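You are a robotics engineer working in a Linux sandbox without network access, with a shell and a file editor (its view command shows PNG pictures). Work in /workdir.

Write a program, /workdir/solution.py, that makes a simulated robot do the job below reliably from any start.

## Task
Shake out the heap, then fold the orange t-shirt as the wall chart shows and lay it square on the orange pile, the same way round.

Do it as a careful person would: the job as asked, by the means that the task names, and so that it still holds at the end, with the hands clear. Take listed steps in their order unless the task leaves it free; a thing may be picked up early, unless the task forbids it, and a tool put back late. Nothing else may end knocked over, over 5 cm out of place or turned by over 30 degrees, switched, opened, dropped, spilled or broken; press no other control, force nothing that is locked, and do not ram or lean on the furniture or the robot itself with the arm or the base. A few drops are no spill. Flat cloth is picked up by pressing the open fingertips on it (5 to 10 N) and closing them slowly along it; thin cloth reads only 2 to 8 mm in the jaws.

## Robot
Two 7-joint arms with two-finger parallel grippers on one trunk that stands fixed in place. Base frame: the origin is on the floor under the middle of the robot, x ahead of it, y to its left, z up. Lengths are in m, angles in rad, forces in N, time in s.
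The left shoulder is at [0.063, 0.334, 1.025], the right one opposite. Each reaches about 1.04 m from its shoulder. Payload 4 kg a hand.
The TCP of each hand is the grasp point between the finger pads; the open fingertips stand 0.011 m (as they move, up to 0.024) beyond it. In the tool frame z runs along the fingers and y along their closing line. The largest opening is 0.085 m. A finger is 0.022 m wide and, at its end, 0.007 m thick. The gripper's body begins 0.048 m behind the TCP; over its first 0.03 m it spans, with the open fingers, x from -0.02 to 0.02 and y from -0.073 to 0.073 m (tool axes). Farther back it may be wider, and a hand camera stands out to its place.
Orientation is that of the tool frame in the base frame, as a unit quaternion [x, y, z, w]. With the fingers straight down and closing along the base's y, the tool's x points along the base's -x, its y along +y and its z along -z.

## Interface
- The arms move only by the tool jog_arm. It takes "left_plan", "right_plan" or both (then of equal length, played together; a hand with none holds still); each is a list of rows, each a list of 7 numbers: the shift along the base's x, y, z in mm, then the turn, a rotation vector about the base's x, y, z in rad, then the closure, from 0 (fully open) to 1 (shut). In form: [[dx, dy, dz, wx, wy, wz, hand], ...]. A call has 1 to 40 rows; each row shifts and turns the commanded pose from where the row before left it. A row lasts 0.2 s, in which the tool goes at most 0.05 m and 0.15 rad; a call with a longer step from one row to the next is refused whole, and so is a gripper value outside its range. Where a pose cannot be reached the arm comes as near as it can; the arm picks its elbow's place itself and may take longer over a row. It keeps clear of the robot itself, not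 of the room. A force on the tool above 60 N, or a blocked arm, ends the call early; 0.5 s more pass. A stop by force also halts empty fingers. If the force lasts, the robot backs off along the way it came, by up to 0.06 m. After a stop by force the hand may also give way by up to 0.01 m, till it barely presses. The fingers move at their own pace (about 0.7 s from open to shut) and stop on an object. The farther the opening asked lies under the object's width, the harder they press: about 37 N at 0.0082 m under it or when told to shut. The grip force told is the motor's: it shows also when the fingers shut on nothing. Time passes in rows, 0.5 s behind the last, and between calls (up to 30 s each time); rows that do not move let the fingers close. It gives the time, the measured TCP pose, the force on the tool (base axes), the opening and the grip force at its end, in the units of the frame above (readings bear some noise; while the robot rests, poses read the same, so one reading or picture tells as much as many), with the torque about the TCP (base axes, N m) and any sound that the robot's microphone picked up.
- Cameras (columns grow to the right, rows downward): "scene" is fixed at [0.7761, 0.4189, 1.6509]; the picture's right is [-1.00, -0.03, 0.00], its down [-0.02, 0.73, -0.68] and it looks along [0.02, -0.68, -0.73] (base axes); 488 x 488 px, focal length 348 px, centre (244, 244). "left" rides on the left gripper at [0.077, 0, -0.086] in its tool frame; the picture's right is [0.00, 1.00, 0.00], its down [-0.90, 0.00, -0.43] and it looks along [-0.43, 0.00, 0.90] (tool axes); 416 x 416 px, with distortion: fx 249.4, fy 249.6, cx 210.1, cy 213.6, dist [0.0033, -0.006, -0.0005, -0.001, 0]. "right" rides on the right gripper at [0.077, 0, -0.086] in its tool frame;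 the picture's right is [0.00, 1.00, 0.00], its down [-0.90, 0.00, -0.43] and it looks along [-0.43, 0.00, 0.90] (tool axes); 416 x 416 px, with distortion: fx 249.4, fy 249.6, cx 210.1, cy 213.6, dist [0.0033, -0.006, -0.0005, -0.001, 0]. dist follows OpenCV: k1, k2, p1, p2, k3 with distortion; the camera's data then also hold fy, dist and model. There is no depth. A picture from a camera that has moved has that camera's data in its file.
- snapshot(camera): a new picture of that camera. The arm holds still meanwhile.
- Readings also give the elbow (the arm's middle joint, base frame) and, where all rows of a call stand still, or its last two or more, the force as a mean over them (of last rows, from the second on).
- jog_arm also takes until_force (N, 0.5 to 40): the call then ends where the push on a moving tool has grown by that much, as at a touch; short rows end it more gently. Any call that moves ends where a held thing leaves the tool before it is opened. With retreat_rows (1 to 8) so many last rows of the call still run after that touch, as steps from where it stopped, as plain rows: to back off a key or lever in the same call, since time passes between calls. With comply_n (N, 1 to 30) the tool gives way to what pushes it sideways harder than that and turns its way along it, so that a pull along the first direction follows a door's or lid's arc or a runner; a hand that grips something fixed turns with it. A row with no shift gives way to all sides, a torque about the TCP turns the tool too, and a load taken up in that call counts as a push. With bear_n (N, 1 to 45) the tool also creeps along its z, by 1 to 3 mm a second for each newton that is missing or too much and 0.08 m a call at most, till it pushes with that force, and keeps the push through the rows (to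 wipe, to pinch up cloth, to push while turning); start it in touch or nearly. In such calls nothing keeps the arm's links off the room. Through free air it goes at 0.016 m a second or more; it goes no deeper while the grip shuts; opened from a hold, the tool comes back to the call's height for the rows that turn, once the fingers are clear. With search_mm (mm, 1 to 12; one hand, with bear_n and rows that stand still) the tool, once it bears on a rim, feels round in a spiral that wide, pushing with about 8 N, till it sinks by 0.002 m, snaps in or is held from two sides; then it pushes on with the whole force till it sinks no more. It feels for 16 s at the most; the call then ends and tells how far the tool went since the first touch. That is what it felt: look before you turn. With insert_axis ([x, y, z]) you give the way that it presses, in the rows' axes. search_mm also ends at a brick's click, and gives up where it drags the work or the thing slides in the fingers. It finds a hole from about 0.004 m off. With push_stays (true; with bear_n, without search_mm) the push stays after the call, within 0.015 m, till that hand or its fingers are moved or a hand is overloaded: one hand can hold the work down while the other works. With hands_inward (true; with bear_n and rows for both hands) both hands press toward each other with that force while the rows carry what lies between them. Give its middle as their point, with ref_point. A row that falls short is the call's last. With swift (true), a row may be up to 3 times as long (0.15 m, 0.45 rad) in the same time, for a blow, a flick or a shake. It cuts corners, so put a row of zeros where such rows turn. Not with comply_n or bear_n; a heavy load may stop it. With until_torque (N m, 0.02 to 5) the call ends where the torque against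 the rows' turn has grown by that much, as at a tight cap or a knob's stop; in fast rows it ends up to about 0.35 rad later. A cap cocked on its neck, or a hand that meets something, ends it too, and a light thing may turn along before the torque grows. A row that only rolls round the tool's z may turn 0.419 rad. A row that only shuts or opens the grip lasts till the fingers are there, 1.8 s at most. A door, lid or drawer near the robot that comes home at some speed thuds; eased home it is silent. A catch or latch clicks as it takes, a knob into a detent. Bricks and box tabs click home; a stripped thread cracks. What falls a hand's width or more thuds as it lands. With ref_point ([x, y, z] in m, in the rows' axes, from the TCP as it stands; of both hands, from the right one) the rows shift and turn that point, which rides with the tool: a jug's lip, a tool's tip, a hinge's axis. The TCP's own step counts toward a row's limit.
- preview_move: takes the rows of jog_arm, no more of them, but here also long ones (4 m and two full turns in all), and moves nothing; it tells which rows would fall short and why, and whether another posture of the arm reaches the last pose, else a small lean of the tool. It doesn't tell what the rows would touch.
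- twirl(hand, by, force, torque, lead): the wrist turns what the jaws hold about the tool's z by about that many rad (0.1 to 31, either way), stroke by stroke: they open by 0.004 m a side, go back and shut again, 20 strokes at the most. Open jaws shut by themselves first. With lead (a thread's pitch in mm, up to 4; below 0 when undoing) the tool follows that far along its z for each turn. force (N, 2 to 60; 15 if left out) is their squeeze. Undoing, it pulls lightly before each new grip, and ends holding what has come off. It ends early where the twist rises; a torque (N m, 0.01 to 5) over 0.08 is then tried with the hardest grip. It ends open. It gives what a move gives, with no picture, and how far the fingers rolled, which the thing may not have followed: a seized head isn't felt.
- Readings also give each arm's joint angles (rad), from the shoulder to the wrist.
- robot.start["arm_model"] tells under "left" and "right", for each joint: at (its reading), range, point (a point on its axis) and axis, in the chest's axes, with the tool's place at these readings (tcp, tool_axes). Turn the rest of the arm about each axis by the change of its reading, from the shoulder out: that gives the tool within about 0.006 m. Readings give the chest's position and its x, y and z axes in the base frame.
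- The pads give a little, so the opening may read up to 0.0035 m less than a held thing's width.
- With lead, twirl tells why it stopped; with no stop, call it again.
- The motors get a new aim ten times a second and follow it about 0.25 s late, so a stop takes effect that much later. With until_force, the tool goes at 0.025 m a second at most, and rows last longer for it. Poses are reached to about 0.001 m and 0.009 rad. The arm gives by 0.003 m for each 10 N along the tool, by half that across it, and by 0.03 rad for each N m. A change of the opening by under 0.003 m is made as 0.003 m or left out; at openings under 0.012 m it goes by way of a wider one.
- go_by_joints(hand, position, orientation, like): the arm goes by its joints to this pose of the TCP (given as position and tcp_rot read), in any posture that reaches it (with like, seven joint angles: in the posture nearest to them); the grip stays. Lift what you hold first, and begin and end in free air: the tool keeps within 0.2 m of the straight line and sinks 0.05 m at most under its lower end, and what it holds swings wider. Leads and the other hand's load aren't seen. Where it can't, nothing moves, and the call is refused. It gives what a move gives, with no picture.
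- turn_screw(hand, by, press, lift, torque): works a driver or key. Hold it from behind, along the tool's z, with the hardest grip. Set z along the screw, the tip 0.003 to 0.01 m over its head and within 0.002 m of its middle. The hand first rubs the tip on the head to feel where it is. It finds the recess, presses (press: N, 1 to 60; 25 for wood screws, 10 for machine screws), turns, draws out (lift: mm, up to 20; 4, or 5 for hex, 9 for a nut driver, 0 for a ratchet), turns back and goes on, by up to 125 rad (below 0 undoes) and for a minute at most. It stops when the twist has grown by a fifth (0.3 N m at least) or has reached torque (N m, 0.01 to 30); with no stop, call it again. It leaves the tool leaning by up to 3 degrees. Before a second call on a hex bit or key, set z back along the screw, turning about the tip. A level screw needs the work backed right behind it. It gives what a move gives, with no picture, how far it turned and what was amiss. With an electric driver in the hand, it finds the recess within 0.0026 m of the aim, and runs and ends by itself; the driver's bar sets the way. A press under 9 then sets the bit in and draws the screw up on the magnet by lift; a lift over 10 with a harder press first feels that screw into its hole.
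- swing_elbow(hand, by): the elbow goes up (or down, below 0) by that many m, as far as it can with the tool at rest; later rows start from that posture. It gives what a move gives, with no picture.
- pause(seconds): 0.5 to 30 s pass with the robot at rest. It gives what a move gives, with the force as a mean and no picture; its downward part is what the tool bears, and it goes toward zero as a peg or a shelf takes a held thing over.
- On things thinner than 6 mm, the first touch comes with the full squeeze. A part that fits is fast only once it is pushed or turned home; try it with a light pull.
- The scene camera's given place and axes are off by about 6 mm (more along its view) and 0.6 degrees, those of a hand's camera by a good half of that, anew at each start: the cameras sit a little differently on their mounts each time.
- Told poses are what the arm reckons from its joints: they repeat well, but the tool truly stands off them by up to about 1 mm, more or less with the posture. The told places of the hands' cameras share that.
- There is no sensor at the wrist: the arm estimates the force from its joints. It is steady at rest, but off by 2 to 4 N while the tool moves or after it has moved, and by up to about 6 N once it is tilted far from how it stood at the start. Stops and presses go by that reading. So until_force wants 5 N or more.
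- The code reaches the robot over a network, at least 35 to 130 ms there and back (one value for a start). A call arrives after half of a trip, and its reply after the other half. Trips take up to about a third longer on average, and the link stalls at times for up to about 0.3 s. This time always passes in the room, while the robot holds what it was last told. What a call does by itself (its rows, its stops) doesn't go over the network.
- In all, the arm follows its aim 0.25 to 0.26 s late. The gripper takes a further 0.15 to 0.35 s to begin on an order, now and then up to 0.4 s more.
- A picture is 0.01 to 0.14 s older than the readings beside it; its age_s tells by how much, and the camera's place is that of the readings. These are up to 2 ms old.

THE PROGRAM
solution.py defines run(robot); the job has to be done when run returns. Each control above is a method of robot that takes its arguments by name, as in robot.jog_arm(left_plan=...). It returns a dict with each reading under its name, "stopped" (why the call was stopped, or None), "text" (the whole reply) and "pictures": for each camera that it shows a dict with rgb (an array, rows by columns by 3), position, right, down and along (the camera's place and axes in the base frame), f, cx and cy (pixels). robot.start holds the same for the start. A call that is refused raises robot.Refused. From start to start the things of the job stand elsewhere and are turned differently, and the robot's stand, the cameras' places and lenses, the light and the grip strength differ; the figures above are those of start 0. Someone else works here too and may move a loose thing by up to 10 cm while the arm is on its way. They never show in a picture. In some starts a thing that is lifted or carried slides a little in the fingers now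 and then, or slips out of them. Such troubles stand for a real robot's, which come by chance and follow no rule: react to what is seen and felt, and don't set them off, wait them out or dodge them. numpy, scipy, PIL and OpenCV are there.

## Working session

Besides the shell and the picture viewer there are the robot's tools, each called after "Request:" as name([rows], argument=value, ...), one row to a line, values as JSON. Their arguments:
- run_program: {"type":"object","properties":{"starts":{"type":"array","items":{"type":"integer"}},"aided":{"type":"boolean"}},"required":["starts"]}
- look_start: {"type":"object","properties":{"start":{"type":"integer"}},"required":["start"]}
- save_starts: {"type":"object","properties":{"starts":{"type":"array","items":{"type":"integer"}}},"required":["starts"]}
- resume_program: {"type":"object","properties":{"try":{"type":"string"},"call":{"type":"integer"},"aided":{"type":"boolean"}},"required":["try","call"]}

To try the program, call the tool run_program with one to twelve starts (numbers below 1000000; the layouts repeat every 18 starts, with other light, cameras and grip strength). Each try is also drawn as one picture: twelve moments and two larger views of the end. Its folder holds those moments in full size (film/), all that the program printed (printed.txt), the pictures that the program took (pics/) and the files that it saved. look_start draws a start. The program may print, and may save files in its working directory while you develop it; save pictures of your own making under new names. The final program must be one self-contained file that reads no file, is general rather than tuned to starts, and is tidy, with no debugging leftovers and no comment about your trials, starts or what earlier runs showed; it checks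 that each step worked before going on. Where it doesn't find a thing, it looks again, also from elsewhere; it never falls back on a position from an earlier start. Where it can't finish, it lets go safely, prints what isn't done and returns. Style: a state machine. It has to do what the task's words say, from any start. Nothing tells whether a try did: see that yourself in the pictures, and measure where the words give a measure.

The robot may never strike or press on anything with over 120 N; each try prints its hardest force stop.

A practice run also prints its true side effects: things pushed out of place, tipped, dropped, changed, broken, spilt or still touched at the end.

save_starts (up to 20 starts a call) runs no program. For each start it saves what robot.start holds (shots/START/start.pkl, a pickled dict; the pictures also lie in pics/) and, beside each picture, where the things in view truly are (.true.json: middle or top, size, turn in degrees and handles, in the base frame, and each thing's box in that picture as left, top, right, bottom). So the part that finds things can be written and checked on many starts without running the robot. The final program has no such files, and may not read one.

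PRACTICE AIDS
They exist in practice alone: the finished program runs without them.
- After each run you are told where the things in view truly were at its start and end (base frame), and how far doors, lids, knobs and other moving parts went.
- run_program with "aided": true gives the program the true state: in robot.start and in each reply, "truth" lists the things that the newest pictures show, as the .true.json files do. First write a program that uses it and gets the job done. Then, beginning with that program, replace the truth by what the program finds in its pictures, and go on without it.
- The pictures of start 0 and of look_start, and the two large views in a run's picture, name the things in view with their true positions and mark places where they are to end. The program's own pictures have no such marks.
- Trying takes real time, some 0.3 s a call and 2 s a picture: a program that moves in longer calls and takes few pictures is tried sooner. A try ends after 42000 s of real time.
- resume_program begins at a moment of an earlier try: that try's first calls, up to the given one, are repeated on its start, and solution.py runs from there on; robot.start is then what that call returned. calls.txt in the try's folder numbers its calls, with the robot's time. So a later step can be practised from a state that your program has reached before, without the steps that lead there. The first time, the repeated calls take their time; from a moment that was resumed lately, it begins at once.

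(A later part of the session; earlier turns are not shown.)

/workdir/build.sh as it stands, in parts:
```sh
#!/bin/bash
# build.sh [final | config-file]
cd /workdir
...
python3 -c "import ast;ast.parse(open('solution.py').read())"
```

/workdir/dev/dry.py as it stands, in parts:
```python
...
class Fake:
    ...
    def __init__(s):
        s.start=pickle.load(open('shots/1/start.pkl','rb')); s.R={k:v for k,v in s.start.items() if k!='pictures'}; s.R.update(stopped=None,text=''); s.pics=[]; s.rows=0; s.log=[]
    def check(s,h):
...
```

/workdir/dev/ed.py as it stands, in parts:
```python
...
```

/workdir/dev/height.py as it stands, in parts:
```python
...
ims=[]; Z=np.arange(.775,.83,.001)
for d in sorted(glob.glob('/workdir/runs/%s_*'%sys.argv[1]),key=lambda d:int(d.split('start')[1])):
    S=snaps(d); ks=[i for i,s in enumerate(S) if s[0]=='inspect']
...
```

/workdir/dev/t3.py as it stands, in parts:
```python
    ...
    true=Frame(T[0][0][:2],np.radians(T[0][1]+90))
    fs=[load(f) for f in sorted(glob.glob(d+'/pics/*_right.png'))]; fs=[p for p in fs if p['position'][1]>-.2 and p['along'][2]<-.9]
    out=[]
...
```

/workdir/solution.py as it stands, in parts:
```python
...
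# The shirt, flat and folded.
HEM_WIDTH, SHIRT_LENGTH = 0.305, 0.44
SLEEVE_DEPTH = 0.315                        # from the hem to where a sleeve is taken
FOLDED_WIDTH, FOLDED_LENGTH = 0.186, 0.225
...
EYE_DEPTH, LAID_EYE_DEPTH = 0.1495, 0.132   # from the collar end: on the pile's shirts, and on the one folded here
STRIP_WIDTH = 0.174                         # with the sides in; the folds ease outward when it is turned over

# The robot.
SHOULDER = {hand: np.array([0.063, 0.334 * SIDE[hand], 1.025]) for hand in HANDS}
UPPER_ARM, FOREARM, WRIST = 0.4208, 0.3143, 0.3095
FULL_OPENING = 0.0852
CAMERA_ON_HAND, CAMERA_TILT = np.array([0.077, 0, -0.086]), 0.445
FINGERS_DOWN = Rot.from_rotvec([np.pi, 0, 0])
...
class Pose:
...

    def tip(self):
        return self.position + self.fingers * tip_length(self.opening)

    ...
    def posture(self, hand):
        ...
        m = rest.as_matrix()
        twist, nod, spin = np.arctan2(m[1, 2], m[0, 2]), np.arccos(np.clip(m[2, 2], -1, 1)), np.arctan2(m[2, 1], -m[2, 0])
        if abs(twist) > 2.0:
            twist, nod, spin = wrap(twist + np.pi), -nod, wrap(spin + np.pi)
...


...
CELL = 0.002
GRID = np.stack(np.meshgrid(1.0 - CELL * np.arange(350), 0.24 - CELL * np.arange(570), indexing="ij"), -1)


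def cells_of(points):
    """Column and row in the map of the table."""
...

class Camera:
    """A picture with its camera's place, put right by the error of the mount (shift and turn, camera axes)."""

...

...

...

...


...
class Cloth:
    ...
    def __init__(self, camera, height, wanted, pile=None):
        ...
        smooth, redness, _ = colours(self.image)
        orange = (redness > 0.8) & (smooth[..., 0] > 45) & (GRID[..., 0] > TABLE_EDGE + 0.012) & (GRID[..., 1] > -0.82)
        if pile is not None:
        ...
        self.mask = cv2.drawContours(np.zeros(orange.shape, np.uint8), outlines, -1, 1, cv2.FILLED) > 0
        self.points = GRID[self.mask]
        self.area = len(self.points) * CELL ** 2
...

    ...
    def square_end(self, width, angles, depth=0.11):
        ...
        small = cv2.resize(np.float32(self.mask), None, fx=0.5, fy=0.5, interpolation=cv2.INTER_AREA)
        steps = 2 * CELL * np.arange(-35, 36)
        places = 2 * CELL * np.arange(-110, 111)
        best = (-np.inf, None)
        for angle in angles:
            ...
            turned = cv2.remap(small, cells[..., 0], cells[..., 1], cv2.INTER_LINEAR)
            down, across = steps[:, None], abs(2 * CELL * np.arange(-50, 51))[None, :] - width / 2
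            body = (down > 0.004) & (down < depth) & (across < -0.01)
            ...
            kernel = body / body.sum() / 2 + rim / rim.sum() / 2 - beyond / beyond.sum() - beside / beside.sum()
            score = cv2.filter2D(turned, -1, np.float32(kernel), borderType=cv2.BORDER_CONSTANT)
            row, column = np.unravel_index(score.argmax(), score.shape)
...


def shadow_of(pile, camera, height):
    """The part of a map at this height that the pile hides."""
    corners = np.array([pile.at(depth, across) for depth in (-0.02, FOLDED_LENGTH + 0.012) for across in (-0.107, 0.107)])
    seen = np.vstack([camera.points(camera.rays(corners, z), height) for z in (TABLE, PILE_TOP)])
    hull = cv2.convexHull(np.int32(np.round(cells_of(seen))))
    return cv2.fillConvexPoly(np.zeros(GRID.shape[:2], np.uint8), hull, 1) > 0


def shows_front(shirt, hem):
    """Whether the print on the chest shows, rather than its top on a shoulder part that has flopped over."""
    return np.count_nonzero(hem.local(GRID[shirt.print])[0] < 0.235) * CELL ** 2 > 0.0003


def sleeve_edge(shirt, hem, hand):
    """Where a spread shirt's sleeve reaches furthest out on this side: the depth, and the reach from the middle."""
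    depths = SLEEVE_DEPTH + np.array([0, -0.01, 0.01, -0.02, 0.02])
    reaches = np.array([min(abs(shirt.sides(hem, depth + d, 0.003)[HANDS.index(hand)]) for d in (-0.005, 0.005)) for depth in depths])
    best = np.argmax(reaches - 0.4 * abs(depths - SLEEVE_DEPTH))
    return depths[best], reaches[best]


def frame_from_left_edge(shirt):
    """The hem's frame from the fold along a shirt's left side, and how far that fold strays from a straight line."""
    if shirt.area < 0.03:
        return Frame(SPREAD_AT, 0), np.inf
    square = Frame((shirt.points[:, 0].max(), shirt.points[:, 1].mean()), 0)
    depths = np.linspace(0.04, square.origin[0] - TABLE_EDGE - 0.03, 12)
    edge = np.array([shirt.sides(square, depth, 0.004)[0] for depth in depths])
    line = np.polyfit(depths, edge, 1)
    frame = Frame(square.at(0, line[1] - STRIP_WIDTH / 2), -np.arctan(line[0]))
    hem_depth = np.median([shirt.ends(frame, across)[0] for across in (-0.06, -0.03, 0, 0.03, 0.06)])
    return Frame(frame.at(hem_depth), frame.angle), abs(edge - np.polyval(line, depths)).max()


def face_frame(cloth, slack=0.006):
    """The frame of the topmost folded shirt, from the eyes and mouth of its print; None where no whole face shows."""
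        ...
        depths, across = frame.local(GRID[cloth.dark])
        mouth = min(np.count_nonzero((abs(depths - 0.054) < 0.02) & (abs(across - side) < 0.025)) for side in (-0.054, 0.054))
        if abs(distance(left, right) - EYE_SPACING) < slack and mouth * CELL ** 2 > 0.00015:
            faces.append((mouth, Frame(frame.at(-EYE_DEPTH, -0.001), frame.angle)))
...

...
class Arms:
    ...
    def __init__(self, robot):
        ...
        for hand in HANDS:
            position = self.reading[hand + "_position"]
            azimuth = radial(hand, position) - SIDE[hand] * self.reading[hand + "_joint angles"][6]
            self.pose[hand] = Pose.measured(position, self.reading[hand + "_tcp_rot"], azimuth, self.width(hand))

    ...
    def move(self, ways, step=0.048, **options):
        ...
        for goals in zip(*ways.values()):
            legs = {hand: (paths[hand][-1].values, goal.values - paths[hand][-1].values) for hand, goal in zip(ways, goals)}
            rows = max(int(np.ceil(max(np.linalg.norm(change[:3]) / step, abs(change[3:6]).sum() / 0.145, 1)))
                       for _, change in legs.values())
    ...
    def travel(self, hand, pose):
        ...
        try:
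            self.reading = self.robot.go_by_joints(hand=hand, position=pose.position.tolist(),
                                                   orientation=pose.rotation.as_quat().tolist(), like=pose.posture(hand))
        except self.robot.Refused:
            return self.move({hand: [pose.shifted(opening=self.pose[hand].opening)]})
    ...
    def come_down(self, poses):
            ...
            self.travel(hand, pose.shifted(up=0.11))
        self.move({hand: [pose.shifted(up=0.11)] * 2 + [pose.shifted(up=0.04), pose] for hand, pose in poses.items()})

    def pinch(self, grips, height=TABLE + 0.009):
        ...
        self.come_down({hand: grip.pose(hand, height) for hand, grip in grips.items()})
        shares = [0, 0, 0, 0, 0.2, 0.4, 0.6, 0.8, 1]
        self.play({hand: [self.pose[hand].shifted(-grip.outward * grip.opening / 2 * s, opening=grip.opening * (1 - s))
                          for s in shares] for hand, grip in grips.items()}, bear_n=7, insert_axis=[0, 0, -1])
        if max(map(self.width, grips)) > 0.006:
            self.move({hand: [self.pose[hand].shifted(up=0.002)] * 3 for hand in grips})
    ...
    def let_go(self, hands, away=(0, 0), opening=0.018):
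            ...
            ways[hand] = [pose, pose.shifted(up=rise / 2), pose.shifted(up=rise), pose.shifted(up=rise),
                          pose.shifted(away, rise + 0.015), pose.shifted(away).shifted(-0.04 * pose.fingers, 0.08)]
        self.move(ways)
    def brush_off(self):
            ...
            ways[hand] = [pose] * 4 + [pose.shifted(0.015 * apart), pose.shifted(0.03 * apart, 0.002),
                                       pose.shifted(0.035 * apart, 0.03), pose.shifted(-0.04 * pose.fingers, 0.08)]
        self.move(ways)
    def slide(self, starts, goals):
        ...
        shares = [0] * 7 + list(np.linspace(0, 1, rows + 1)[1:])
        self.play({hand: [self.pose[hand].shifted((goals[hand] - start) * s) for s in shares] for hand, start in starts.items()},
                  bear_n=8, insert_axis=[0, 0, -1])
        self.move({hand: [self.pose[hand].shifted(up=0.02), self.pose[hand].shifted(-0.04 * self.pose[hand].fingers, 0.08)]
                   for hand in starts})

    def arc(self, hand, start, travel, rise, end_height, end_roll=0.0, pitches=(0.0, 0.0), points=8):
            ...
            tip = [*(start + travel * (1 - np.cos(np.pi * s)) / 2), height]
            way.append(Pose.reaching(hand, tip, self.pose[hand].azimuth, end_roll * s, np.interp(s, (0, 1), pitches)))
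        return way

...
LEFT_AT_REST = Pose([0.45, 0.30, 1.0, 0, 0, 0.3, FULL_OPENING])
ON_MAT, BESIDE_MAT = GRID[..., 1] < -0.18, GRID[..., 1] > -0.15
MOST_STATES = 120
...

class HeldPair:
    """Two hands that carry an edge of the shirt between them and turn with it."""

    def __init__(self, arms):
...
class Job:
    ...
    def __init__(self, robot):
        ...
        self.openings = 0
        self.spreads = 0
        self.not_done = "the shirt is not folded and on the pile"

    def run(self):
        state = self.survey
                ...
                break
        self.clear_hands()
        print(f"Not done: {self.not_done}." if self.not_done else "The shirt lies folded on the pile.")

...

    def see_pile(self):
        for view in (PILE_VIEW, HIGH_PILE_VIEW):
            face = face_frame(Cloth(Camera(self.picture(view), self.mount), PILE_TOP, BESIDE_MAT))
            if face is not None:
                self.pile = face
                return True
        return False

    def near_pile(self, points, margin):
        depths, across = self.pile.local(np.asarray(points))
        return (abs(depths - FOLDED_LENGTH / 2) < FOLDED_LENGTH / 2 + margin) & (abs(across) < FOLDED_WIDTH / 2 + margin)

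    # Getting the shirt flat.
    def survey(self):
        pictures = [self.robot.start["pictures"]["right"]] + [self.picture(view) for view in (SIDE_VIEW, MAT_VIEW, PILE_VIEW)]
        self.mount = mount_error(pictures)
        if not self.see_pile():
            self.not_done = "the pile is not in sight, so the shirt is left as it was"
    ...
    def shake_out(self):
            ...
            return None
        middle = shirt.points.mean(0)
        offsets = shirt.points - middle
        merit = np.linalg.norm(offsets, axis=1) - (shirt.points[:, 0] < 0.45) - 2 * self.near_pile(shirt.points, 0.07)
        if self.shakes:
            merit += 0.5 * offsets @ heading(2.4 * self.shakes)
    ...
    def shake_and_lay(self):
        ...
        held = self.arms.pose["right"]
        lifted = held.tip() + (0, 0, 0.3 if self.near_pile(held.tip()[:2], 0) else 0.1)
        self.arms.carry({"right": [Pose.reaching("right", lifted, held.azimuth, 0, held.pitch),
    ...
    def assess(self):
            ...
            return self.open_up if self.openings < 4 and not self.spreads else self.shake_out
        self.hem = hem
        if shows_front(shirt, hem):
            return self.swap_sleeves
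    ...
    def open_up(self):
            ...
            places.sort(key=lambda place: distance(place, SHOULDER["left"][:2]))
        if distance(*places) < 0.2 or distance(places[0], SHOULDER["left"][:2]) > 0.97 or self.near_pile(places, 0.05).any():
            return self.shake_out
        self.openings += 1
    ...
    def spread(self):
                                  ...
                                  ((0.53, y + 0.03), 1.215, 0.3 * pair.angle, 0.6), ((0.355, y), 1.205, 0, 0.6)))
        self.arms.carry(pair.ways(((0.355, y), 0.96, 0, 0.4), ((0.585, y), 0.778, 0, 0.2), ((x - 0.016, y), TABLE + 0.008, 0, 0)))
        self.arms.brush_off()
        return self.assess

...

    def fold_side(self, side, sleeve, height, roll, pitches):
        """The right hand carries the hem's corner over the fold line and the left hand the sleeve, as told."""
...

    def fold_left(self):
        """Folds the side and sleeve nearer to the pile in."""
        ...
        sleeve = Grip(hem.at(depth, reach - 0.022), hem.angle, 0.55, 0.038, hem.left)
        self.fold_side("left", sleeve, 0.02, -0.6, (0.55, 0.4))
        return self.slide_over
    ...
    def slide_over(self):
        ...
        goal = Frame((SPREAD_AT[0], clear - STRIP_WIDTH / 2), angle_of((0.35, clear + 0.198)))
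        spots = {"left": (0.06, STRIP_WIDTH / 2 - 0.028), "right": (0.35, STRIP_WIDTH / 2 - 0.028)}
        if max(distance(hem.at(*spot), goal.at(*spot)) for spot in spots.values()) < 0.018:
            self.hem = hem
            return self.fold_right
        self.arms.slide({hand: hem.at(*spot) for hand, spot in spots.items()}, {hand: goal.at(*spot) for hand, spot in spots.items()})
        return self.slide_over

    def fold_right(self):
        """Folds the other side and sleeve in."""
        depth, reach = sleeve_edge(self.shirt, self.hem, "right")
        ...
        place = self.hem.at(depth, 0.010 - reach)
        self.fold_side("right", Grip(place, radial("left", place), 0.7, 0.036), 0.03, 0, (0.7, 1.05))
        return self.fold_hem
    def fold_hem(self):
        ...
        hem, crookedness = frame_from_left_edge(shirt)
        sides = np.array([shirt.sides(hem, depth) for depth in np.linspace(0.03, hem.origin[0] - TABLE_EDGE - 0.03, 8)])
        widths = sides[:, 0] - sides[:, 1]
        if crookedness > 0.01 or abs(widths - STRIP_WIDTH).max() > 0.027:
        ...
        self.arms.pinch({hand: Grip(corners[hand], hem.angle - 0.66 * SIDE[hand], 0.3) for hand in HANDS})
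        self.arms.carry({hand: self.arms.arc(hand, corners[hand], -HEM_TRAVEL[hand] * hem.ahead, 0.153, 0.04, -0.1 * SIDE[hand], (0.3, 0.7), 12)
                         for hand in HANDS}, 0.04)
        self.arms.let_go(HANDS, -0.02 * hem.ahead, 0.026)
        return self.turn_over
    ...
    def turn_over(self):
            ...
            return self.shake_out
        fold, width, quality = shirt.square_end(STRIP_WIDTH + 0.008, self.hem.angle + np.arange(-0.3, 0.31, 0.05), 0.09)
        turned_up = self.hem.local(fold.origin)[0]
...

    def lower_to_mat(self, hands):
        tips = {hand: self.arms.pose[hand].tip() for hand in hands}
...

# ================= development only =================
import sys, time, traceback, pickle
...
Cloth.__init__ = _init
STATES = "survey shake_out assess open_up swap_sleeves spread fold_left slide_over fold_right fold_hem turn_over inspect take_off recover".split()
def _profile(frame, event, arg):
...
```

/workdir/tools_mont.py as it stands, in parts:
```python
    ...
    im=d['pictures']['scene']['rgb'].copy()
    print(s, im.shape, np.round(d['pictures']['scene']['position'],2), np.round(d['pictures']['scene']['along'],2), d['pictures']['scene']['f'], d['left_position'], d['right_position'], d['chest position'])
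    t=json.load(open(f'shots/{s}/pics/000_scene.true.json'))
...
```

View /workdir/runs/025_start55/film.png

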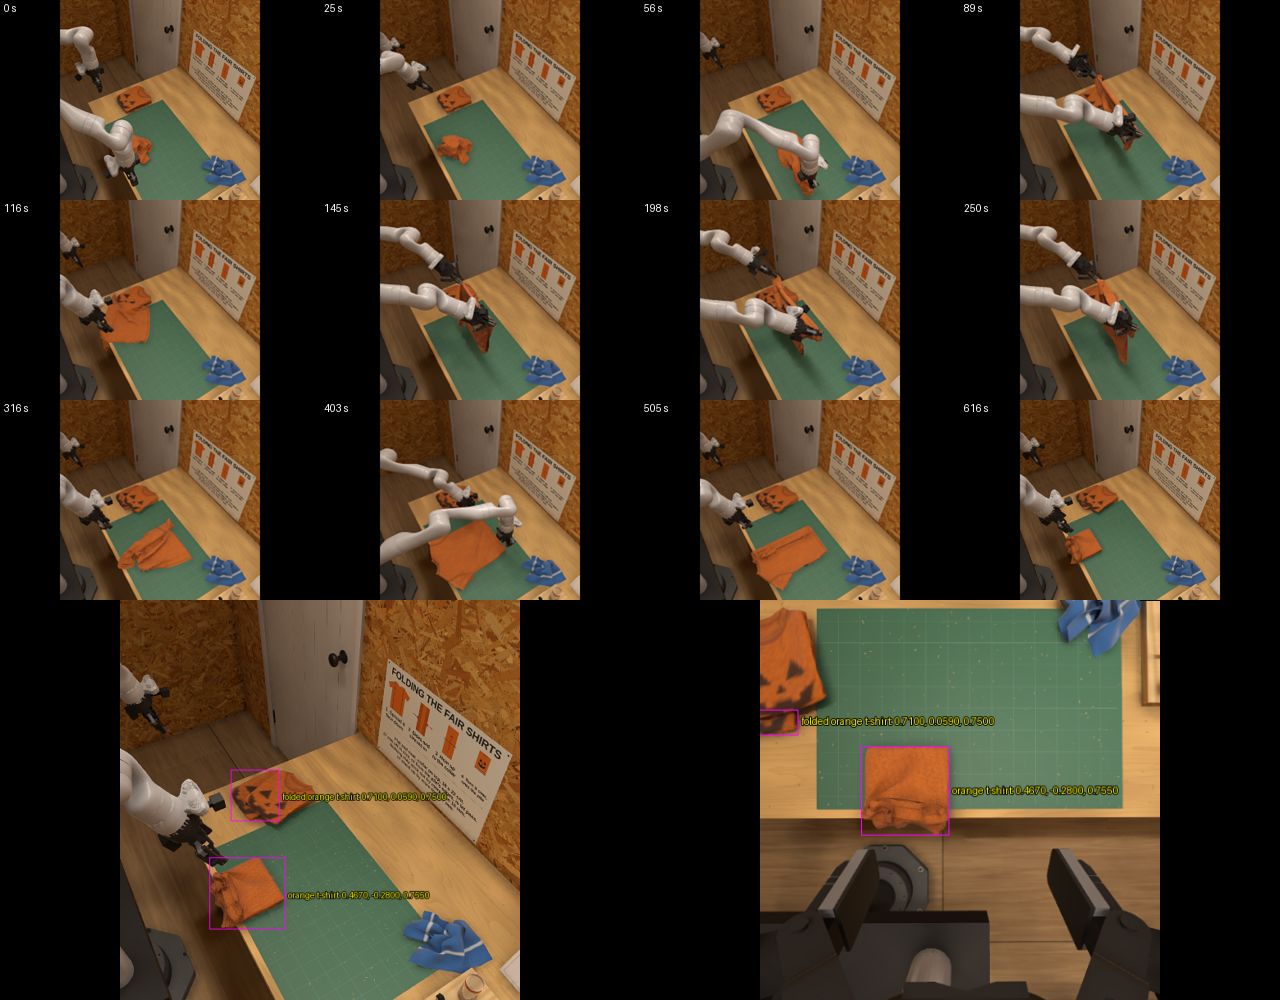

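```bash
cd /workdir; python3 - <<'EOF'
exec(open('/workdir/dev/ed.py').read())
# ---- geometry
sub(A,'''        twist, nod, spin = np.arctan2(m[1, 2], m[0, 2]), np.arccos(np.clip(m[2, 2], -1, 1)), np.arctan2(m[2, 1], -m[2, 0])
''','''        twist, spin = np.arctan2(m[1, 2], m[0, 2]), np.arctan2(m[2, 1], -m[2, 0])
        nod = np.arccos(np.clip(m[2, 2], -1, 1))
''')
sub(A,'''STRIP_WIDTH = 0.174                         # with the sides in; the folds ease outward when it is turned over
''','''STRIP_WIDTH = 0.174                         # with the sides in; the folds ease outward when it is turned over
SLEEVE_SLACK = {"left": 0.013, "right": 0.069}      # cloth that the pinch and the bend take up in a side's fold
CORNER_SLACK = {"left": 0.0, "right": 0.016}
HEM_TRAVEL = 0.317                          # how far the hem's corners are carried toward the collar
''')
sub(A,"HEM_WIDTH, SHIRT_LENGTH = 0.305, 0.44\n","HEM_WIDTH, NECK_DEPTH = 0.305, 0.41\n")
# ---- vision
sub(B,'''class Camera:
''','''def main_patch(mask, weights):
    """The connected part of a mask that weighs most, with its holes filled."""
    count, labels = cv2.connectedComponents(np.uint8(mask))
    patch = mask & (labels == np.bincount(labels[mask], weights[mask], count).argmax())
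    outlines, _ = cv2.findContours(np.uint8(patch), cv2.RETR_EXTERNAL, cv2.CHAIN_APPROX_NONE)
    return cv2.drawContours(np.zeros(mask.shape, np.uint8), outlines, -1, 1, cv2.FILLED) > 0


def hull_of(points):
    """The part of the map that these points span."""
    hull = cv2.convexHull(np.int32(np.round(cells_of(points))))
    return cv2.fillConvexPoly(np.zeros(GRID.shape[:2], np.uint8), hull, 1) > 0


class Camera:
''')
s=open(B).read(); i=s.index("        orange = (redness > 0.8)"); j=s.index("        self.points = GRID[self.mask]")
s=s[:i]+'''        self.orange = (redness > 0.8) & (smooth[..., 0] > 45)
        orange = self.orange & ON_TABLE
        if pile is not None:
            orange &= ~shadow_of(pile, camera, height)
        orange = morph(morph(orange, cv2.MORPH_OPEN, 3), cv2.MORPH_CLOSE, 7)
        self.mask = main_patch(orange, np.where(wanted, 1.0, 0.01))
'''+s[j:]
i=s.index("def shadow_of"); j=s.index("def frame_from_left_edge")
s=s[:i]+'''def shadow_of(pile, camera, height):
    """The part of a map at this height that the pile hides."""
    corners = np.array([pile.at(*corner) for corner in itertools.product((-0.02, 0.237), (-0.107, 0.107))])
    return hull_of(np.vstack([camera.points(camera.rays(corners, z), height) for z in (TABLE, PILE_TOP)]))


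def shows_front(shirt):
    """Whether the print's mouth shows. The eyes alone also show where the shoulders have flopped over the back."""
    stats = cv2.connectedComponentsWithStats(np.uint8(shirt.print))[2]
    return shirt.area > 0.09 and bool((stats[1:, cv2.CC_STAT_AREA] * CELL ** 2 > 0.0013).any())


def frame_through_neck(shirt, hem):
    """The hem's frame, turned so that its middle line runs through the notch that the neck makes in the outline."""
    depths, across = hem.local(GRID)
    end = shirt.orange & (abs(depths - NECK_DEPTH) < 0.07) & (abs(across) < 0.095)
    end = main_patch(morph(end, cv2.MORPH_OPEN, 3), shirt.mask)
    if not end.any():
        return hem
    notch = GRID[morph(hull_of(GRID[end]) & ~end, cv2.MORPH_ERODE, 3) & (depths > NECK_DEPTH - 0.05)]
    if len(notch) * CELL ** 2 < 0.0002 or abs(hem.local(notch)[1].mean()) > 0.04:
        return hem
    return Frame(hem.origin, angle_of(hem.origin - notch.mean(0)))


def sleeve_edge(shirt, hem, side):
    """Where a spread shirt's sleeve reaches furthest out on this side: the depth, and the reach from the middle."""
    depths = SLEEVE_DEPTH + np.array([0, -0.01, 0.01, -0.02, 0.02])
    edges = np.array([[shirt.sides(hem, depth + d, 0.003) for d in (-0.005, 0.005)] for depth in depths])
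    reaches = abs(edges[..., HANDS.index(side)]).min(1)
    best = np.argmax(reaches - 0.4 * abs(depths - SLEEVE_DEPTH))
    return depths[best], reaches[best]


'''+s[j:]
open(B,'w').write(s)
sub(B,'''indexing="ij"), -1)
''','''indexing="ij"), -1)
ON_TABLE = (GRID[..., 0] > TABLE_EDGE + 0.012) & (GRID[..., 1] > -0.82)
ON_MAT, BESIDE_MAT = GRID[..., 1] < -0.18, GRID[..., 1] > -0.15
''')
sub(B,'''        mouth = min(np.count_nonzero((abs(depths - 0.054) < 0.02) & (abs(across - side) < 0.025)) for side in (-0.054, 0.054))
''','''        across = across[abs(depths - 0.054) < 0.02]
        mouth = min(np.count_nonzero(abs(across - corner) < 0.025) for corner in (-0.054, 0.054))
''')
sub(B,'''        steps = 2 * CELL * np.arange(-35, 36)
        places = 2 * CELL * np.arange(-110, 111)
        best''','''        down, across = 2 * CELL * np.arange(-35, 36)[:, None], abs(2 * CELL * np.arange(-50, 51)) - width / 2
        body = (down > 0.004) & (down < depth) & (across < -0.01)
        beyond = (down < -0.004) & (down > -0.03) & (across < 0.03)
        beside = (down > 0) & (down < depth) & (across > 0.012) & (across < 0.035)
        rim = body & ((down < 0.03) | (across > -0.035))
        kernel = body / body.sum() / 2 + rim / rim.sum() / 2 - beyond / beyond.sum() - beside / beside.sum()
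        places = 2 * CELL * np.arange(-110, 111)
        best''')
s=open(B).read(); i=s.index("            down, across = steps[:, None]"); j=s.index("            score = cv2.filter2D(turned"); open(B,'w').write(s[:i]+s[j:])
# ---- arms
sub(C,'''            legs = {hand: (paths[hand][-1].values, goal.values - paths[hand][-1].values) for hand, goal in zip(ways, goals)}
''','''            starts = [paths[hand][-1].values for hand in ways]
            legs = {hand: (start, goal.values - start) for hand, start, goal in zip(ways, starts, goals)}
''')
sub(C,'''            self.reading = self.robot.go_by_joints(hand=hand, position=pose.position.tolist(),
                                                   orientation=pose.rotation.as_quat().tolist(), like=pose.posture(hand))
''','''            self.reading = self.robot.go_by_joints(hand=hand, position=pose.position.tolist(), like=pose.posture(hand),
                                                   orientation=pose.rotation.as_quat().tolist())
''')
sub(C,'''        self.move({hand: [pose.shifted(up=0.11)] * 2 + [pose.shifted(up=0.04), pose] for hand, pose in poses.items()})
''','''        self.move({hand: [pose.shifted(up=up) for up in (0.11, 0.11, 0.04, 0)] for hand, pose in poses.items()})
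''')
sub(C,'''        shares = [0, 0, 0, 0, 0.2, 0.4, 0.6, 0.8, 1]
        self.play({hand: [self.pose[hand].shifted(-grip.outward * grip.opening / 2 * s, opening=grip.opening * (1 - s))
                          for s in shares] for hand, grip in grips.items()}, bear_n=7, insert_axis=[0, 0, -1])
''','''        shares = [0, 0, 0, 0, 0.2, 0.4, 0.6, 0.8, 1]
        self.play({hand: [self.pose[hand].shifted(-grip.outward * grip.opening / 2 * s, opening=grip.opening * (1 - s))
                          for s in shares] for hand, grip in grips.items()}, bear_n=7, insert_axis=[0, 0, -1])
''')
sub(C,'''        self.play({hand: [self.pose[hand].shifted((goals[hand] - start) * s) for s in shares] for hand, start in starts.items()},
                  bear_n=8, insert_axis=[0, 0, -1])
        self.move({hand: [self.pose[hand].shifted(up=0.02), self.pose[hand].shifted(-0.04 * self.pose[hand].fingers, 0.08)]
                   for hand in starts})
''','''        self.play({hand: [self.pose[hand].shifted((goals[hand] - start) * s) for s in shares]
                   for hand, start in starts.items()}, bear_n=8, insert_axis=[0, 0, -1])
        self.move({hand: [self.pose[hand].shifted(up=0.02), self.pose[hand].withdrawn()] for hand in starts})
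''')
sub(C,"pose.shifted(away).shifted(-0.04 * pose.fingers, 0.08)]","pose.shifted(away).withdrawn()]")
sub(C,"pose.shifted(-0.04 * pose.fingers, 0.08)]","pose.withdrawn()]")
sub(A,'''    def tip(self):
''','''    def withdrawn(self):
        return self.shifted(-0.04 * self.fingers, 0.08)

    def tip(self):
''')
sub(C,'''            way.append(Pose.reaching(hand, tip, self.pose[hand].azimuth, end_roll * s, np.interp(s, (0, 1), pitches)))
''','''            way.append(Pose.reaching(hand, tip, self.pose[hand].azimuth, end_roll * s, np.interp(s, (0, 1), pitches)))
''')
# ---- job
s=open(D).read(); i=s.index("ON_MAT, BESIDE_MAT ="); j=s.index("\n\nclass HeldPair"); open(D,'w').write(s[:i]+"MOST_STATES, MOST_LAYINGS = 90, 3\n"+s[j:])
sub(D,'''        self.spreads = 0
        self.not_done = "the shirt is not folded and on the pile"
''','''        self.spreads = 0
        self.layings = 0
        self.not_done = "the shirt is not folded and on the pile"
''')
sub(D,'''    def see_pile(self):
        for view in (PILE_VIEW, HIGH_PILE_VIEW):
            face = face_frame(Cloth(Camera(self.picture(view), self.mount), PILE_TOP, BESIDE_MAT))
            if face is not None:
                self.pile = face
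                return True
        return False

    def near_pile(self, points, margin):
        depths, across = self.pile.local(np.asarray(points))
        return (abs(depths - FOLDED_LENGTH / 2) < FOLDED_LENGTH / 2 + margin) & (abs(across) < FOLDED_WIDTH / 2 + margin)
''','''    def top_of_pile(self, view):
        return face_frame(Cloth(Camera(self.picture(view), self.mount), PILE_TOP, BESIDE_MAT))

    def see_pile(self):
        face = self.top_of_pile(PILE_VIEW) or self.top_of_pile(HIGH_PILE_VIEW)
        self.pile = face or self.pile
        return face is not None

    def beyond_pile(self, points):
        """How far each point lies outside the pile's edges."""
        depths, across = self.pile.local(np.asarray(points))
        return np.maximum(abs(depths - FOLDED_LENGTH / 2) - FOLDED_LENGTH / 2, abs(across) - FOLDED_WIDTH / 2)
''')
sub(D,'''        pictures = [self.robot.start["pictures"]["right"]] + [self.picture(view) for view in (SIDE_VIEW, MAT_VIEW, PILE_VIEW)]
        self.mount = mount_error(pictures)
''','''        """Finds how the hand's camera sits on its mount, and where the pile is."""
        pictures = [self.picture(view) for view in (SIDE_VIEW, MAT_VIEW, PILE_VIEW)]
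        self.mount = mount_error([self.robot.start["pictures"]["right"], *pictures])
''')
sub(D,'''        middle = shirt.points.mean(0)
        offsets = shirt.points - middle
        merit = np.linalg.norm(offsets, axis=1) - (shirt.points[:, 0] < 0.45) - 2 * self.near_pile(shirt.points, 0.07)
''','''        offsets = shirt.points - shirt.points.mean(0)
        merit = np.linalg.norm(offsets, axis=1)
        merit -= (shirt.points[:, 0] < TABLE_EDGE + 0.06) + 2 * (self.beyond_pile(shirt.points) < 0.07)
''')
sub(D,"0.3 if self.near_pile(held.tip()[:2], 0) else 0.1","0.3 if self.beyond_pile(held.tip()[:2]) < 0 else 0.1")
sub(D,"shows_front(shirt, hem)","shows_front(shirt)")
sub(D,'''        if distance(*places) < 0.2 or distance(places[0], SHOULDER["left"][:2]) > 0.97 or self.near_pile(places, 0.05).any():
''','''        out_of_reach = distance(places[0], SHOULDER["left"][:2]) > 0.97
        if distance(*places) < 0.2 or out_of_reach or self.beyond_pile(places).min() < 0.05:
''')
sub(D,'''        self.arms.carry(pair.ways(((0.355, y), 0.96, 0, 0.4), ((0.585, y), 0.778, 0, 0.2), ((x - 0.016, y), TABLE + 0.008, 0, 0)))
''','''        self.arms.carry(pair.ways(((0.355, y), 0.96, 0, 0.4), ((0.585, y), 0.778, 0, 0.2),
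                                  ((x - 0.016, y), TABLE + 0.008, 0, 0)))
''')
s=open(D).read(); i=s.index("    def fold_side("); j=s.index("    def fold_left(")
s=s[:i]+'''    def fold_side(self, side, sleeve, sleeve_landing):
        """The left hand carries the sleeve over the fold line, and the right hand the hem's corner."""
        hem, sign = self.hem, SIDE[side]
        depth = self.shirt.ends(hem, sign * 0.12)[0] + 0.022
        edge = self.shirt.sides(hem, depth)[HANDS.index(side)]
        corner = Grip(hem.at(depth, edge - sign * 0.022), hem.angle, 0.45, 0.038, sign * hem.left)
        self.arms.pinch({"left": sleeve, "right": corner})

        def over(hand, grip, slack, landing):
            travel = 2 * abs(hem.local(grip.place)[1]) - STRIP_WIDTH - slack
            return self.arms.arc(hand, grip.place, -sign * travel * hem.left, 0.425 * travel, *landing)

        self.arms.carry({"left": over("left", sleeve, SLEEVE_SLACK[side], sleeve_landing),
                         "right": over("right", corner, CORNER_SLACK[side], (0.016, sign * 0.7, (0.45, 0.45)))}, 0.03)
        self.arms.let_go(HANDS, -sign * 0.012 * hem.left)

'''+s[j:]
open(D,'w').write(s)
sub(D,'''        self.hem = hem
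        depth, reach = sleeve_edge(shirt, hem, "left")''','''        self.hem = hem = frame_through_neck(shirt, hem)
        depth, reach = sleeve_edge(shirt, hem, "left")''')
sub(D,'''self.fold_side("left", sleeve, 0.02, -0.6, (0.55, 0.4))''','''self.fold_side("left", sleeve, (0.02, -0.6, (0.55, 0.4)))''')
sub(D,'''0.7, 0.036), 0.03, 0, (0.7, 1.05))''','''0.7, 0.036), (0.03, 0, (0.7, 1.05)))''')
sub(D,'''        spots = {"left": (0.06, STRIP_WIDTH / 2 - 0.028), "right": (0.35, STRIP_WIDTH / 2 - 0.028)}
        if max(distance(hem.at(*spot), goal.at(*spot)) for spot in spots.values()) < 0.018:
            self.hem = hem
            return self.fold_right
        self.arms.slide({hand: hem.at(*spot) for hand, spot in spots.items()}, {hand: goal.at(*spot) for hand, spot in spots.items()})
''','''        starts, goals = ({hand: frame.at(depth, STRIP_WIDTH / 2 - 0.028) for hand, depth in zip(HANDS, (0.06, 0.35))}
                         for frame in (hem, goal))
        if max(distance(starts[hand], goals[hand]) for hand in HANDS) < 0.018:
            self.hem = hem
            return self.fold_right
        self.arms.slide(starts, goals)
''')
sub(D,'''        """Folds the other side and sleeve in."""''','''        """Folds the other side and sleeve in, unless that sleeve lies doubled under."""''')
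sub(D,'''        sides = np.array([shirt.sides(hem, depth) for depth in np.linspace(0.03, hem.origin[0] - TABLE_EDGE - 0.03, 8)])
''','''        depths = np.linspace(0.03, hem.origin[0] - TABLE_EDGE - 0.03, 8)
        sides = np.array([shirt.sides(hem, depth) for depth in depths])
''')
sub(D,'''        self.arms.carry({hand: self.arms.arc(hand, corners[hand], -HEM_TRAVEL[hand] * hem.ahead, 0.153, 0.04, -0.1 * SIDE[hand], (0.3, 0.7), 12)
                         for hand in HANDS}, 0.04)
''','''        self.arms.carry({hand: self.arms.arc(hand, corners[hand], -HEM_TRAVEL * hem.ahead, 0.153, 0.04,
                                             -0.1 * SIDE[hand], (0.3, 0.7), 12) for hand in HANDS}, 0.04)
''')
s=open(D).read(); i=s.index("        fold, width, quality = shirt.square_end(STRIP"); j=s.index("    def lower_to_mat(")
s=s[:i]+'''        angles = self.hem.angle + np.arange(-0.3, 0.31, 0.05)
        fold, width, quality = shirt.square_end(STRIP_WIDTH + 0.008, angles, 0.09)
        turned_up = self.hem.local(fold.origin)[0]
        if quality < 0.95 or abs(width - STRIP_WIDTH - 0.008) > 0.022 or abs(turned_up - 0.212) > 0.025:
            return self.shake_out
        grips = {hand: Grip(fold.at(0.040, 0.052 * side), fold.angle + side * np.pi / 2, -0.2, 0.056, fold.ahead, 0.2)
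                 for hand, side in SIDE.items()}
        self.arms.pinch(grips, TABLE + 0.014)
        pitches = {hand: self.arms.pose[hand].pitch for hand in HANDS}

        def ways(frame, *stops):
            """Stops give the depth, the height, the forward lean, and the tilt that keeps the sides hanging in."""
            return {hand: [Pose.reaching(hand, [*frame.at(depth, 0.052 * side), height], frame.angle + side * np.pi / 2,
                                         -side * lean, pitches[hand] - tilt, toward=frame.angle - side * np.pi / 2)
                           for depth, height, lean, tilt in stops] for hand, side in SIDE.items()}

        aim = Frame(self.pile.at(0.004, -0.003), self.pile.angle)
        self.arms.carry(ways(fold, (0.06, 0.85, 0, 0.14), (0.09, 0.97, 0, 0.14), (0.04, 1.05, 0, 0.14)))
        self.arms.carry(ways(aim, (0.11, 1.05, 0.4, 0.14), (-0.028, 1.045, 0.8, 0.14),
                             (-0.028, PILE_TOP + 0.18, 0.8, 0.14)))
        self.arms.carry(ways(aim, (0.047, PILE_TOP + 0.16, 0.8, 0.14), (0.152, PILE_TOP + 0.06, 0.8, 0.07),
                             (0.184, PILE_TOP + 0.024, 0.8, 0)), 0.03)
        self.arms.let_go(HANDS, -0.02 * aim.ahead, 0.03)
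        self.layings += 1
        return self.inspect

    def inspect(self):
        """Checks that the shirt lies square on the pile, the same way round, with nothing sticking out."""
        camera = Camera(self.picture(Pose.looking(self.pile.at(FOLDED_LENGTH / 2), 0.5, 0.3, lead=0)), self.mount)
        face = face_frame(Cloth(camera, PILE_TOP + 0.028, BESIDE_MAT), 0.012)
        if face is not None:
            beyond = self.beyond_pile(Cloth(camera, PILE_TOP + 0.015, BESIDE_MAT).points).max()
            offset = np.array(self.pile.local(face.at(EYE_DEPTH))) - (LAID_EYE_DEPTH, 0)
            turn = wrap(face.angle - self.pile.angle)
            if beyond < 0.014 and abs(offset).max() < 0.017 and abs(turn) < 0.12:
                self.not_done = None
                return None
        self.not_done = "the shirt does not lie square on the pile"
        return self.take_off if self.layings < MOST_LAYINGS else None

    # When something has gone wrong.

    def take_off(self):
        """Begins again with a shirt that was dropped or lies badly, lifting it off the pile if it is there."""
        self.not_done = "the shirt is not folded and on the pile"
        if self.see_shirt().area > 0.01:
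            return self.shake_out
        face = self.top_of_pile(PILE_VIEW)
        if face is not None and distance(face.origin, self.pile.origin) < 0.005:
            return self.shake_out
        place = self.pile.at(0.16, -0.03)
        self.arms.pinch({"right": Grip(place, radial("right", place))}, PILE_TOP + 0.02)
        return self.shake_and_lay()

    def recover(self, state):
        """Puts down whatever the hands hold and picks the state to go on from."""
        arms = self.arms
        shut = [hand for hand in HANDS if arms.pose[hand].opening == 0]
        raised = [hand for hand in shut if arms.pose[hand].tip()[2] > TABLE + 0.06]
        low = [hand for hand in HANDS if hand in shut or arms.pose[hand].tip()[2] < TABLE + 0.1]
        if any(map(arms.holds, raised)):
            self.attempt(self.lower_to_mat, shut)
        if low:
            self.attempt(arms.let_go, low, (0, 0), 0.04)
        if raised:
            return self.take_off
        again = {self.fold_right: self.slide_over, self.spread: self.assess, self.swap_sleeves: self.assess}
        return again.get(state, state)

    def lower_to_mat(self, hands):
        tips = {hand: self.arms.pose[hand].tip() for hand in hands}
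        shift = np.array([0.6, -0.39]) - np.mean(list(tips.values()), 0)[:2]
        ways = {}
        for hand, (x, y, z) in tips.items():
            stops = [(x, y, max(z, 1.1)), (x + shift[0], y + shift[1], 1.15), (x + shift[0], y + shift[1], 0.8)]
            ways[hand] = [Pose.reaching(hand, stop, self.arms.pose[hand].azimuth, least=0.7) for stop in stops]
        self.arms.move(ways)

    def clear_hands(self):
        self.arms.travel("left", LEFT_AT_REST)
        self.arms.travel("right", MAT_VIEW)

    @staticmethod
    def attempt(step, *arguments):
        try:
            step(*arguments)
        except Upset as upset:
            print(f"{step.__name__}: {upset}")


def run(robot):
    Job(robot).run()
'''
open(D,'w').write(s)
sub(D,"        self.clear_hands()\n","        self.attempt(self.clear_hands)\n")
EOF
./build.sh final; awk 'length>120{print FILENAME": "FNR": "length}' src/*.py; grep -n "SHIRT_LENGTH\|near_pile\|TAKEN_UP\|STEER" src/*.py; cat dev/dry_steps.py; python3 -m pyflakes solution.py 2>&1 | head
cat > dev/t8.py <<'EOF'
exec(open('/workdir/dev/measure.py').read().split("if __name__")[0])
R=[]
for d in sorted(glob.glob('/workdir/runs/02[2568]_*')):
    for s in snaps(d):
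        if s[0]!='fold_left': continue
        c=cloth(d,s[1],TABLE+.004); hem,w,q=c.square_end(HEM_WIDTH,np.arange(-.1,.11,.05)); f=frame_through_neck(c,hem)
        n=np.array(s[2]['neck'][:2]); R.append([hem.local(n)[1],f.local(n)[1],f is hem,f.local(n)[0],c.ends(f,.12)[0],c.ends(f,-.12)[0],f.angle])
R=np.array(R,float)*1e3; print(R.mean(0).round(1),R.std(0).round(1),R.min(0).round(0),R.max(0).round(0),sep='\n')
EOF
python3 dev/t8.py
```

```text
import glob
exec(open('dev/picmap.py').read())
def pic(run,n): return picfile(run,n).split('runs/')[1][:-10]
PILE='020_start1/pics/138'
j.pile=Frame((.813,.03),.05); j.see_pile=lambda:True
do('shake_out','004_start1/pics/003')
do('open_up','004_start1/pics/013')
do('open_up','004_start10/pics/027')
j.openings=2; do('open_up',pic('021_start34',126))
for run,n in (('021_start37',102),('021_start39',129),('021_start33',158),('021_start30',40),('021_start31',40)):
    j.spreads=0; do('assess',pic(run,n)); do('swap_sleeves'); print(j.tips); do('spread')
j.tips=[np.array([.85,-.24]),np.array([.39,-.39])]
class C:
    area=.1
    def inside(s,p,i): return p+unit(np.array([.62,-.31])-p)*.045
old=j.see_shirt; j.see_shirt=lambda *a:C(); do('open_up'); j.see_shirt=old
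S='007_start1/pics/'+sorted(glob.glob('runs/007_start1/pics/*right.png'))[-1][-13:-10]
j.spreads=1;do('assess',S); print(j.hem.origin,j.hem.angle,[sleeve_edge(j.shirt,j.hem,h) for h in HANDS])
do('swap_sleeves')
do('fold_left',S)
do('assess',pic('021_start31',51)); do('fold_left',pic('021_start31',54))
do('slide_over',pic('021_start31',64))
do('slide_over',pic('021_start31',73)); do('slide_over',pic('021_start31',73))
F=['017_start1/pics/'+f[-13:-10] for f in sorted(glob.glob('runs/017_start1/pics/*right.png'))]
do('slide_over',F[-3]); print(j.hem.origin,j.hem.angle)
do('fold_right')
do('fold_hem',F[-1]); print(j.hem.origin,j.hem.angle)
do('turn_over','019_start1/pics/113')
do('inspect',PILE); print(j.not_done)
j.arms.pose['right']=j.arms.pose['right'].shifted(opening=0); j.arms.reading['right_grip_width']=.003; print(j.recover(j.spread)); j.clear_hands()
python3.13: No module named pyflakes
[ -4.9   1.4   0.  402.9  -2.1   1.4 -14.6]
[10.7  3.4  0.   3.7  3.5  2.7 31.2]
[-22.  -4.   0. 396.  -9.  -5. -92.]
[ 21.   9.   0. 408.   6.   7.  48.]
```

```bash
cd /workdir; cat > dev/replay.py <<'EOF'
"""replay.py RUN [starts] [-v]: feeds a try's pictures to its own (or with -s the current) program, with ideal arms; prints the states"""
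import sys,os,glob,json,pickle,numpy as np,cv2
from PIL import Image
from multiprocessing import Pool
os.chdir('/workdir'); args=[a for a in sys.argv[1:] if a[0]!='-']; V='-v' in sys.argv
def load(f):
    p=json.load(open(f[:-4]+'.json')); p['rgb']=np.array(Image.open(f).convert('RGB')); return p
class Done(Exception): pass
def one(d):
    src=''.join(open('src/'+f).read() for f in sorted(os.listdir('src')) if f.endswith('.py')) if '-s' in sys.argv else open(d+'/solution.py').read().split('# ================= development')[0]
    G={}; exec(compile(src,'solution','exec'),G); Rot=G['Rot']; out=[]; short=[]
    files=sorted(glob.glob(d+'/pics/*_right.png'))
    class Fake:
        class Refused(Exception): pass
        def __init__(s):
            s.start=pickle.load(open('shots/1/start.pkl','rb')); s.start['pictures']['right']=load(files.pop(0)); s.R={k:v for k,v in s.start.items() if k!='pictures'}; s.R.update(stopped=None,text=''); s.last=''
        def jog_arm(s,**k):
            json.dumps(k)
            for h in G['HANDS']:
                for r in k.get(h+'_plan',[]):
                    m=3 if k.get('swift') else 1
                    assert np.linalg.norm(r[:3])<=50*m and np.linalg.norm(r[3:6])<=.15*m,r
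                    s.R[h+'_position']=list(np.array(s.R[h+'_position'])+np.array(r[:3])/1000); s.R[h+'_tcp_rot']=(Rot.from_rotvec(r[3:6])*Rot.from_quat(s.R[h+'_tcp_rot'])).as_quat(); s.R[h+'_grip_width']=max(.003,(1-r[6])*.0852)
            return dict(s.R)
        def go_by_joints(s,hand,position,orientation,like):
            s.R[hand+'_position']=position; s.R[hand+'_tcp_rot']=orientation; return dict(s.R)
        def snapshot(s,camera):
            if not files: raise Done
            s.last=files.pop(0); p=load(s.last)
            here=np.array(s.R['right_position'])+Rot.from_quat(s.R['right_tcp_rot']).apply(G['CAMERA_ON_HAND'])
            if np.linalg.norm(here-p['position'])>.02: out.append('  !! picture %s is from elsewhere'%s.last); raise Done
            return dict(pictures={camera:p})
    r=Fake(); job=G['Job'](r); G['print']=lambda *a:out.append('  PRINT '+' '.join(map(str,a)))
    def fmt(v):
        if isinstance(v,G['Frame']): return "F(%.3f %.3f %.1fdeg)"%(*v.origin,np.degrees(v.angle))
        if isinstance(v,G['Cloth']): return "Cloth(%.3f)"%v.area
        if isinstance(v,(bool,np.bool_)): return str(bool(v))
        if isinstance(v,(float,int,np.floating)): return "%.3f"%v
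        if isinstance(v,np.ndarray) and v.size<=8: return str(np.round(v,3).tolist()).replace(" ","")
    S=dict(zip("survey shake_out assess open_up swap_sleeves spread fold_left slide_over fold_right fold_hem turn_over inspect take_off".split(),". SH . o swap sp L s R H T I take_off".split()))
    os.makedirs('tmp/maps/'+d[5:],exist_ok=True); rec=[]
    def prof(f,ev,arg):
        n=f.f_code.co_name
        if ev=='return' and n in S and f.f_code.co_filename=='solution':
            short.append(S[n]); line='  %s [%s] -> %s '%(n,r.last[-13:-10],getattr(arg,'__name__',arg))+' '.join('%s=%s'%(k,fmt(v)) for k,v in f.f_locals.items() if fmt(v))
            if V or n=='inspect': out.append(line)
            rec.append((n,r.last,job.pile and (job.pile.origin,job.pile.angle),job.hem and (job.hem.origin,job.hem.angle),job.mount))
            if job.shirt is not None and n not in('inspect','spread','swap_sleeves','fold_right'): cv2.imwrite('tmp/maps/%s/v%s_%s.png'%(d[5:],r.last[-13:-10],n),job.shirt.image[...,::-1])
    sys.setprofile(prof)
    try: job.run()
    except Done: pass
    finally: sys.setprofile(None)
    pickle.dump(rec,open('tmp/maps/%s/rec.pkl'%d[5:],'wb'))
    return '\n'.join([d.split('start')[1]+': '+' '.join(s for s in short if s!='.')+(' (%d pictures unused)'%len(files) if files else '')]+out)
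ds=[d for d in sorted(glob.glob('runs/%s_*'%args[0]),key=lambda d:int(d.split('start')[1])) if len(args)==1 or d.split('start')[1] in args[1:]]
with Pool(2) as p:
    for t in p.imap(one,ds): print(t)
EOF
time python3 dev/replay.py 028 -s 2>&1 | cut -c1-200
```

```text
108: SH o sp swap o sp L s s R H T I (5 pictures unused)
  inspect [196] -> None face=F(0.751 0.027 3.6deg) beyond=0.011 offset=[-0.004,-0.005] turn=-0.043
  PRINT The shirt lies folded on the pile.
109: SH o sp L s s R H T I (32 pictures unused)
  inspect [149] -> None face=F(0.826 0.010 -1.5deg) beyond=-0.001 offset=[0.005,-0.009] turn=-0.081
  PRINT The shirt lies folded on the pile.
110: SH o sp swap o sp L s s R H T I (5 pictures unused)
  inspect [197] -> None face=F(0.709 -0.010 1.4deg) beyond=0.004 offset=[0.003,-0.011] turn=-0.041
  PRINT The shirt lies folded on the pile.
111: SH o o sp L s s R H T I (14 pictures unused)
  inspect [171] -> None face=F(0.743 -0.047 -0.5deg) beyond=0.006 offset=[-0.005,-0.009] turn=-0.028
  PRINT The shirt lies folded on the pile.
112: SH o o sp swap o sp L s s R H T I (5 pictures unused)
  inspect [219] -> None face=F(0.803 0.016 26.1deg) beyond=0.006 offset=[0.012,-0.008] turn=0.001
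  PRINT The shirt lies folded on the pile.
113: SH o o sp swap o sp L s s R H T I (5 pictures unused)
  inspect [221] -> None face=F(0.790 0.011 22.3deg) beyond=0.011 offset=[-0.007,-0.008] turn=-0.025
  PRINT The shirt lies folded on the pile.
114: SH o o o sp swap o sp L s s R H T I (5 pictures unused)
  inspect [238] -> None face=F(0.737 0.024 16.4deg) beyond=0.009 offset=[-0.001,-0.0] turn=0.004
  PRINT The shirt lies folded on the pile.
115: SH o o sp swap o sp L s s R H T I (5 pictures unused)
  inspect [220] -> None face=F(0.749 -0.042 -14.1deg) beyond=0.007 offset=[-0.007,-0.001] turn=-0.057
  PRINT The shirt lies folded on the pile.
116: SH o sp swap o sp L s s R H T I take_off (7 pictures unused)
  inspect [197] -> take_off face=F(0.768 -0.093 -13.1deg) beyond=0.016 offset=[-0.011,-0.016] turn=-0.036
  !! picture runs/028_start116/pics/201_right.png is from elsewhere
117: SH o o sp swap o sp L s s R H T I take_off (7 pictures unused)
  inspect [220] -> take_off face=F(0.753 -0.093 -20.3deg) beyond=0.009 offset=[-0.006,-0.021] turn=-0.055
  !! picture runs/028_start117/pics/223_right.png is from elsewhere
118: SH o o sp swap o sp L s s R H T I (5 pictures unused)
  inspect [218] -> None face=F(0.746 -0.096 -22.1deg) beyond=0.014 offset=[-0.002,-0.014] turn=-0.042
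  PRINT The shirt lies folded on the pile.
121: SH o sp L s s R SH o swap o sp (5 pictures unused)
  !! picture runs/028_start121/pics/184_right.png is from elsewhere
real	0m12.924s
user	0m18.000s
sys	0m1.215s
```

```bash
cd /workdir; ./build.sh final; rm -rf dev/src_029; cp -r src dev/src_029; wc solution.py
```

```text
  969  5592 48656 solution.py
```

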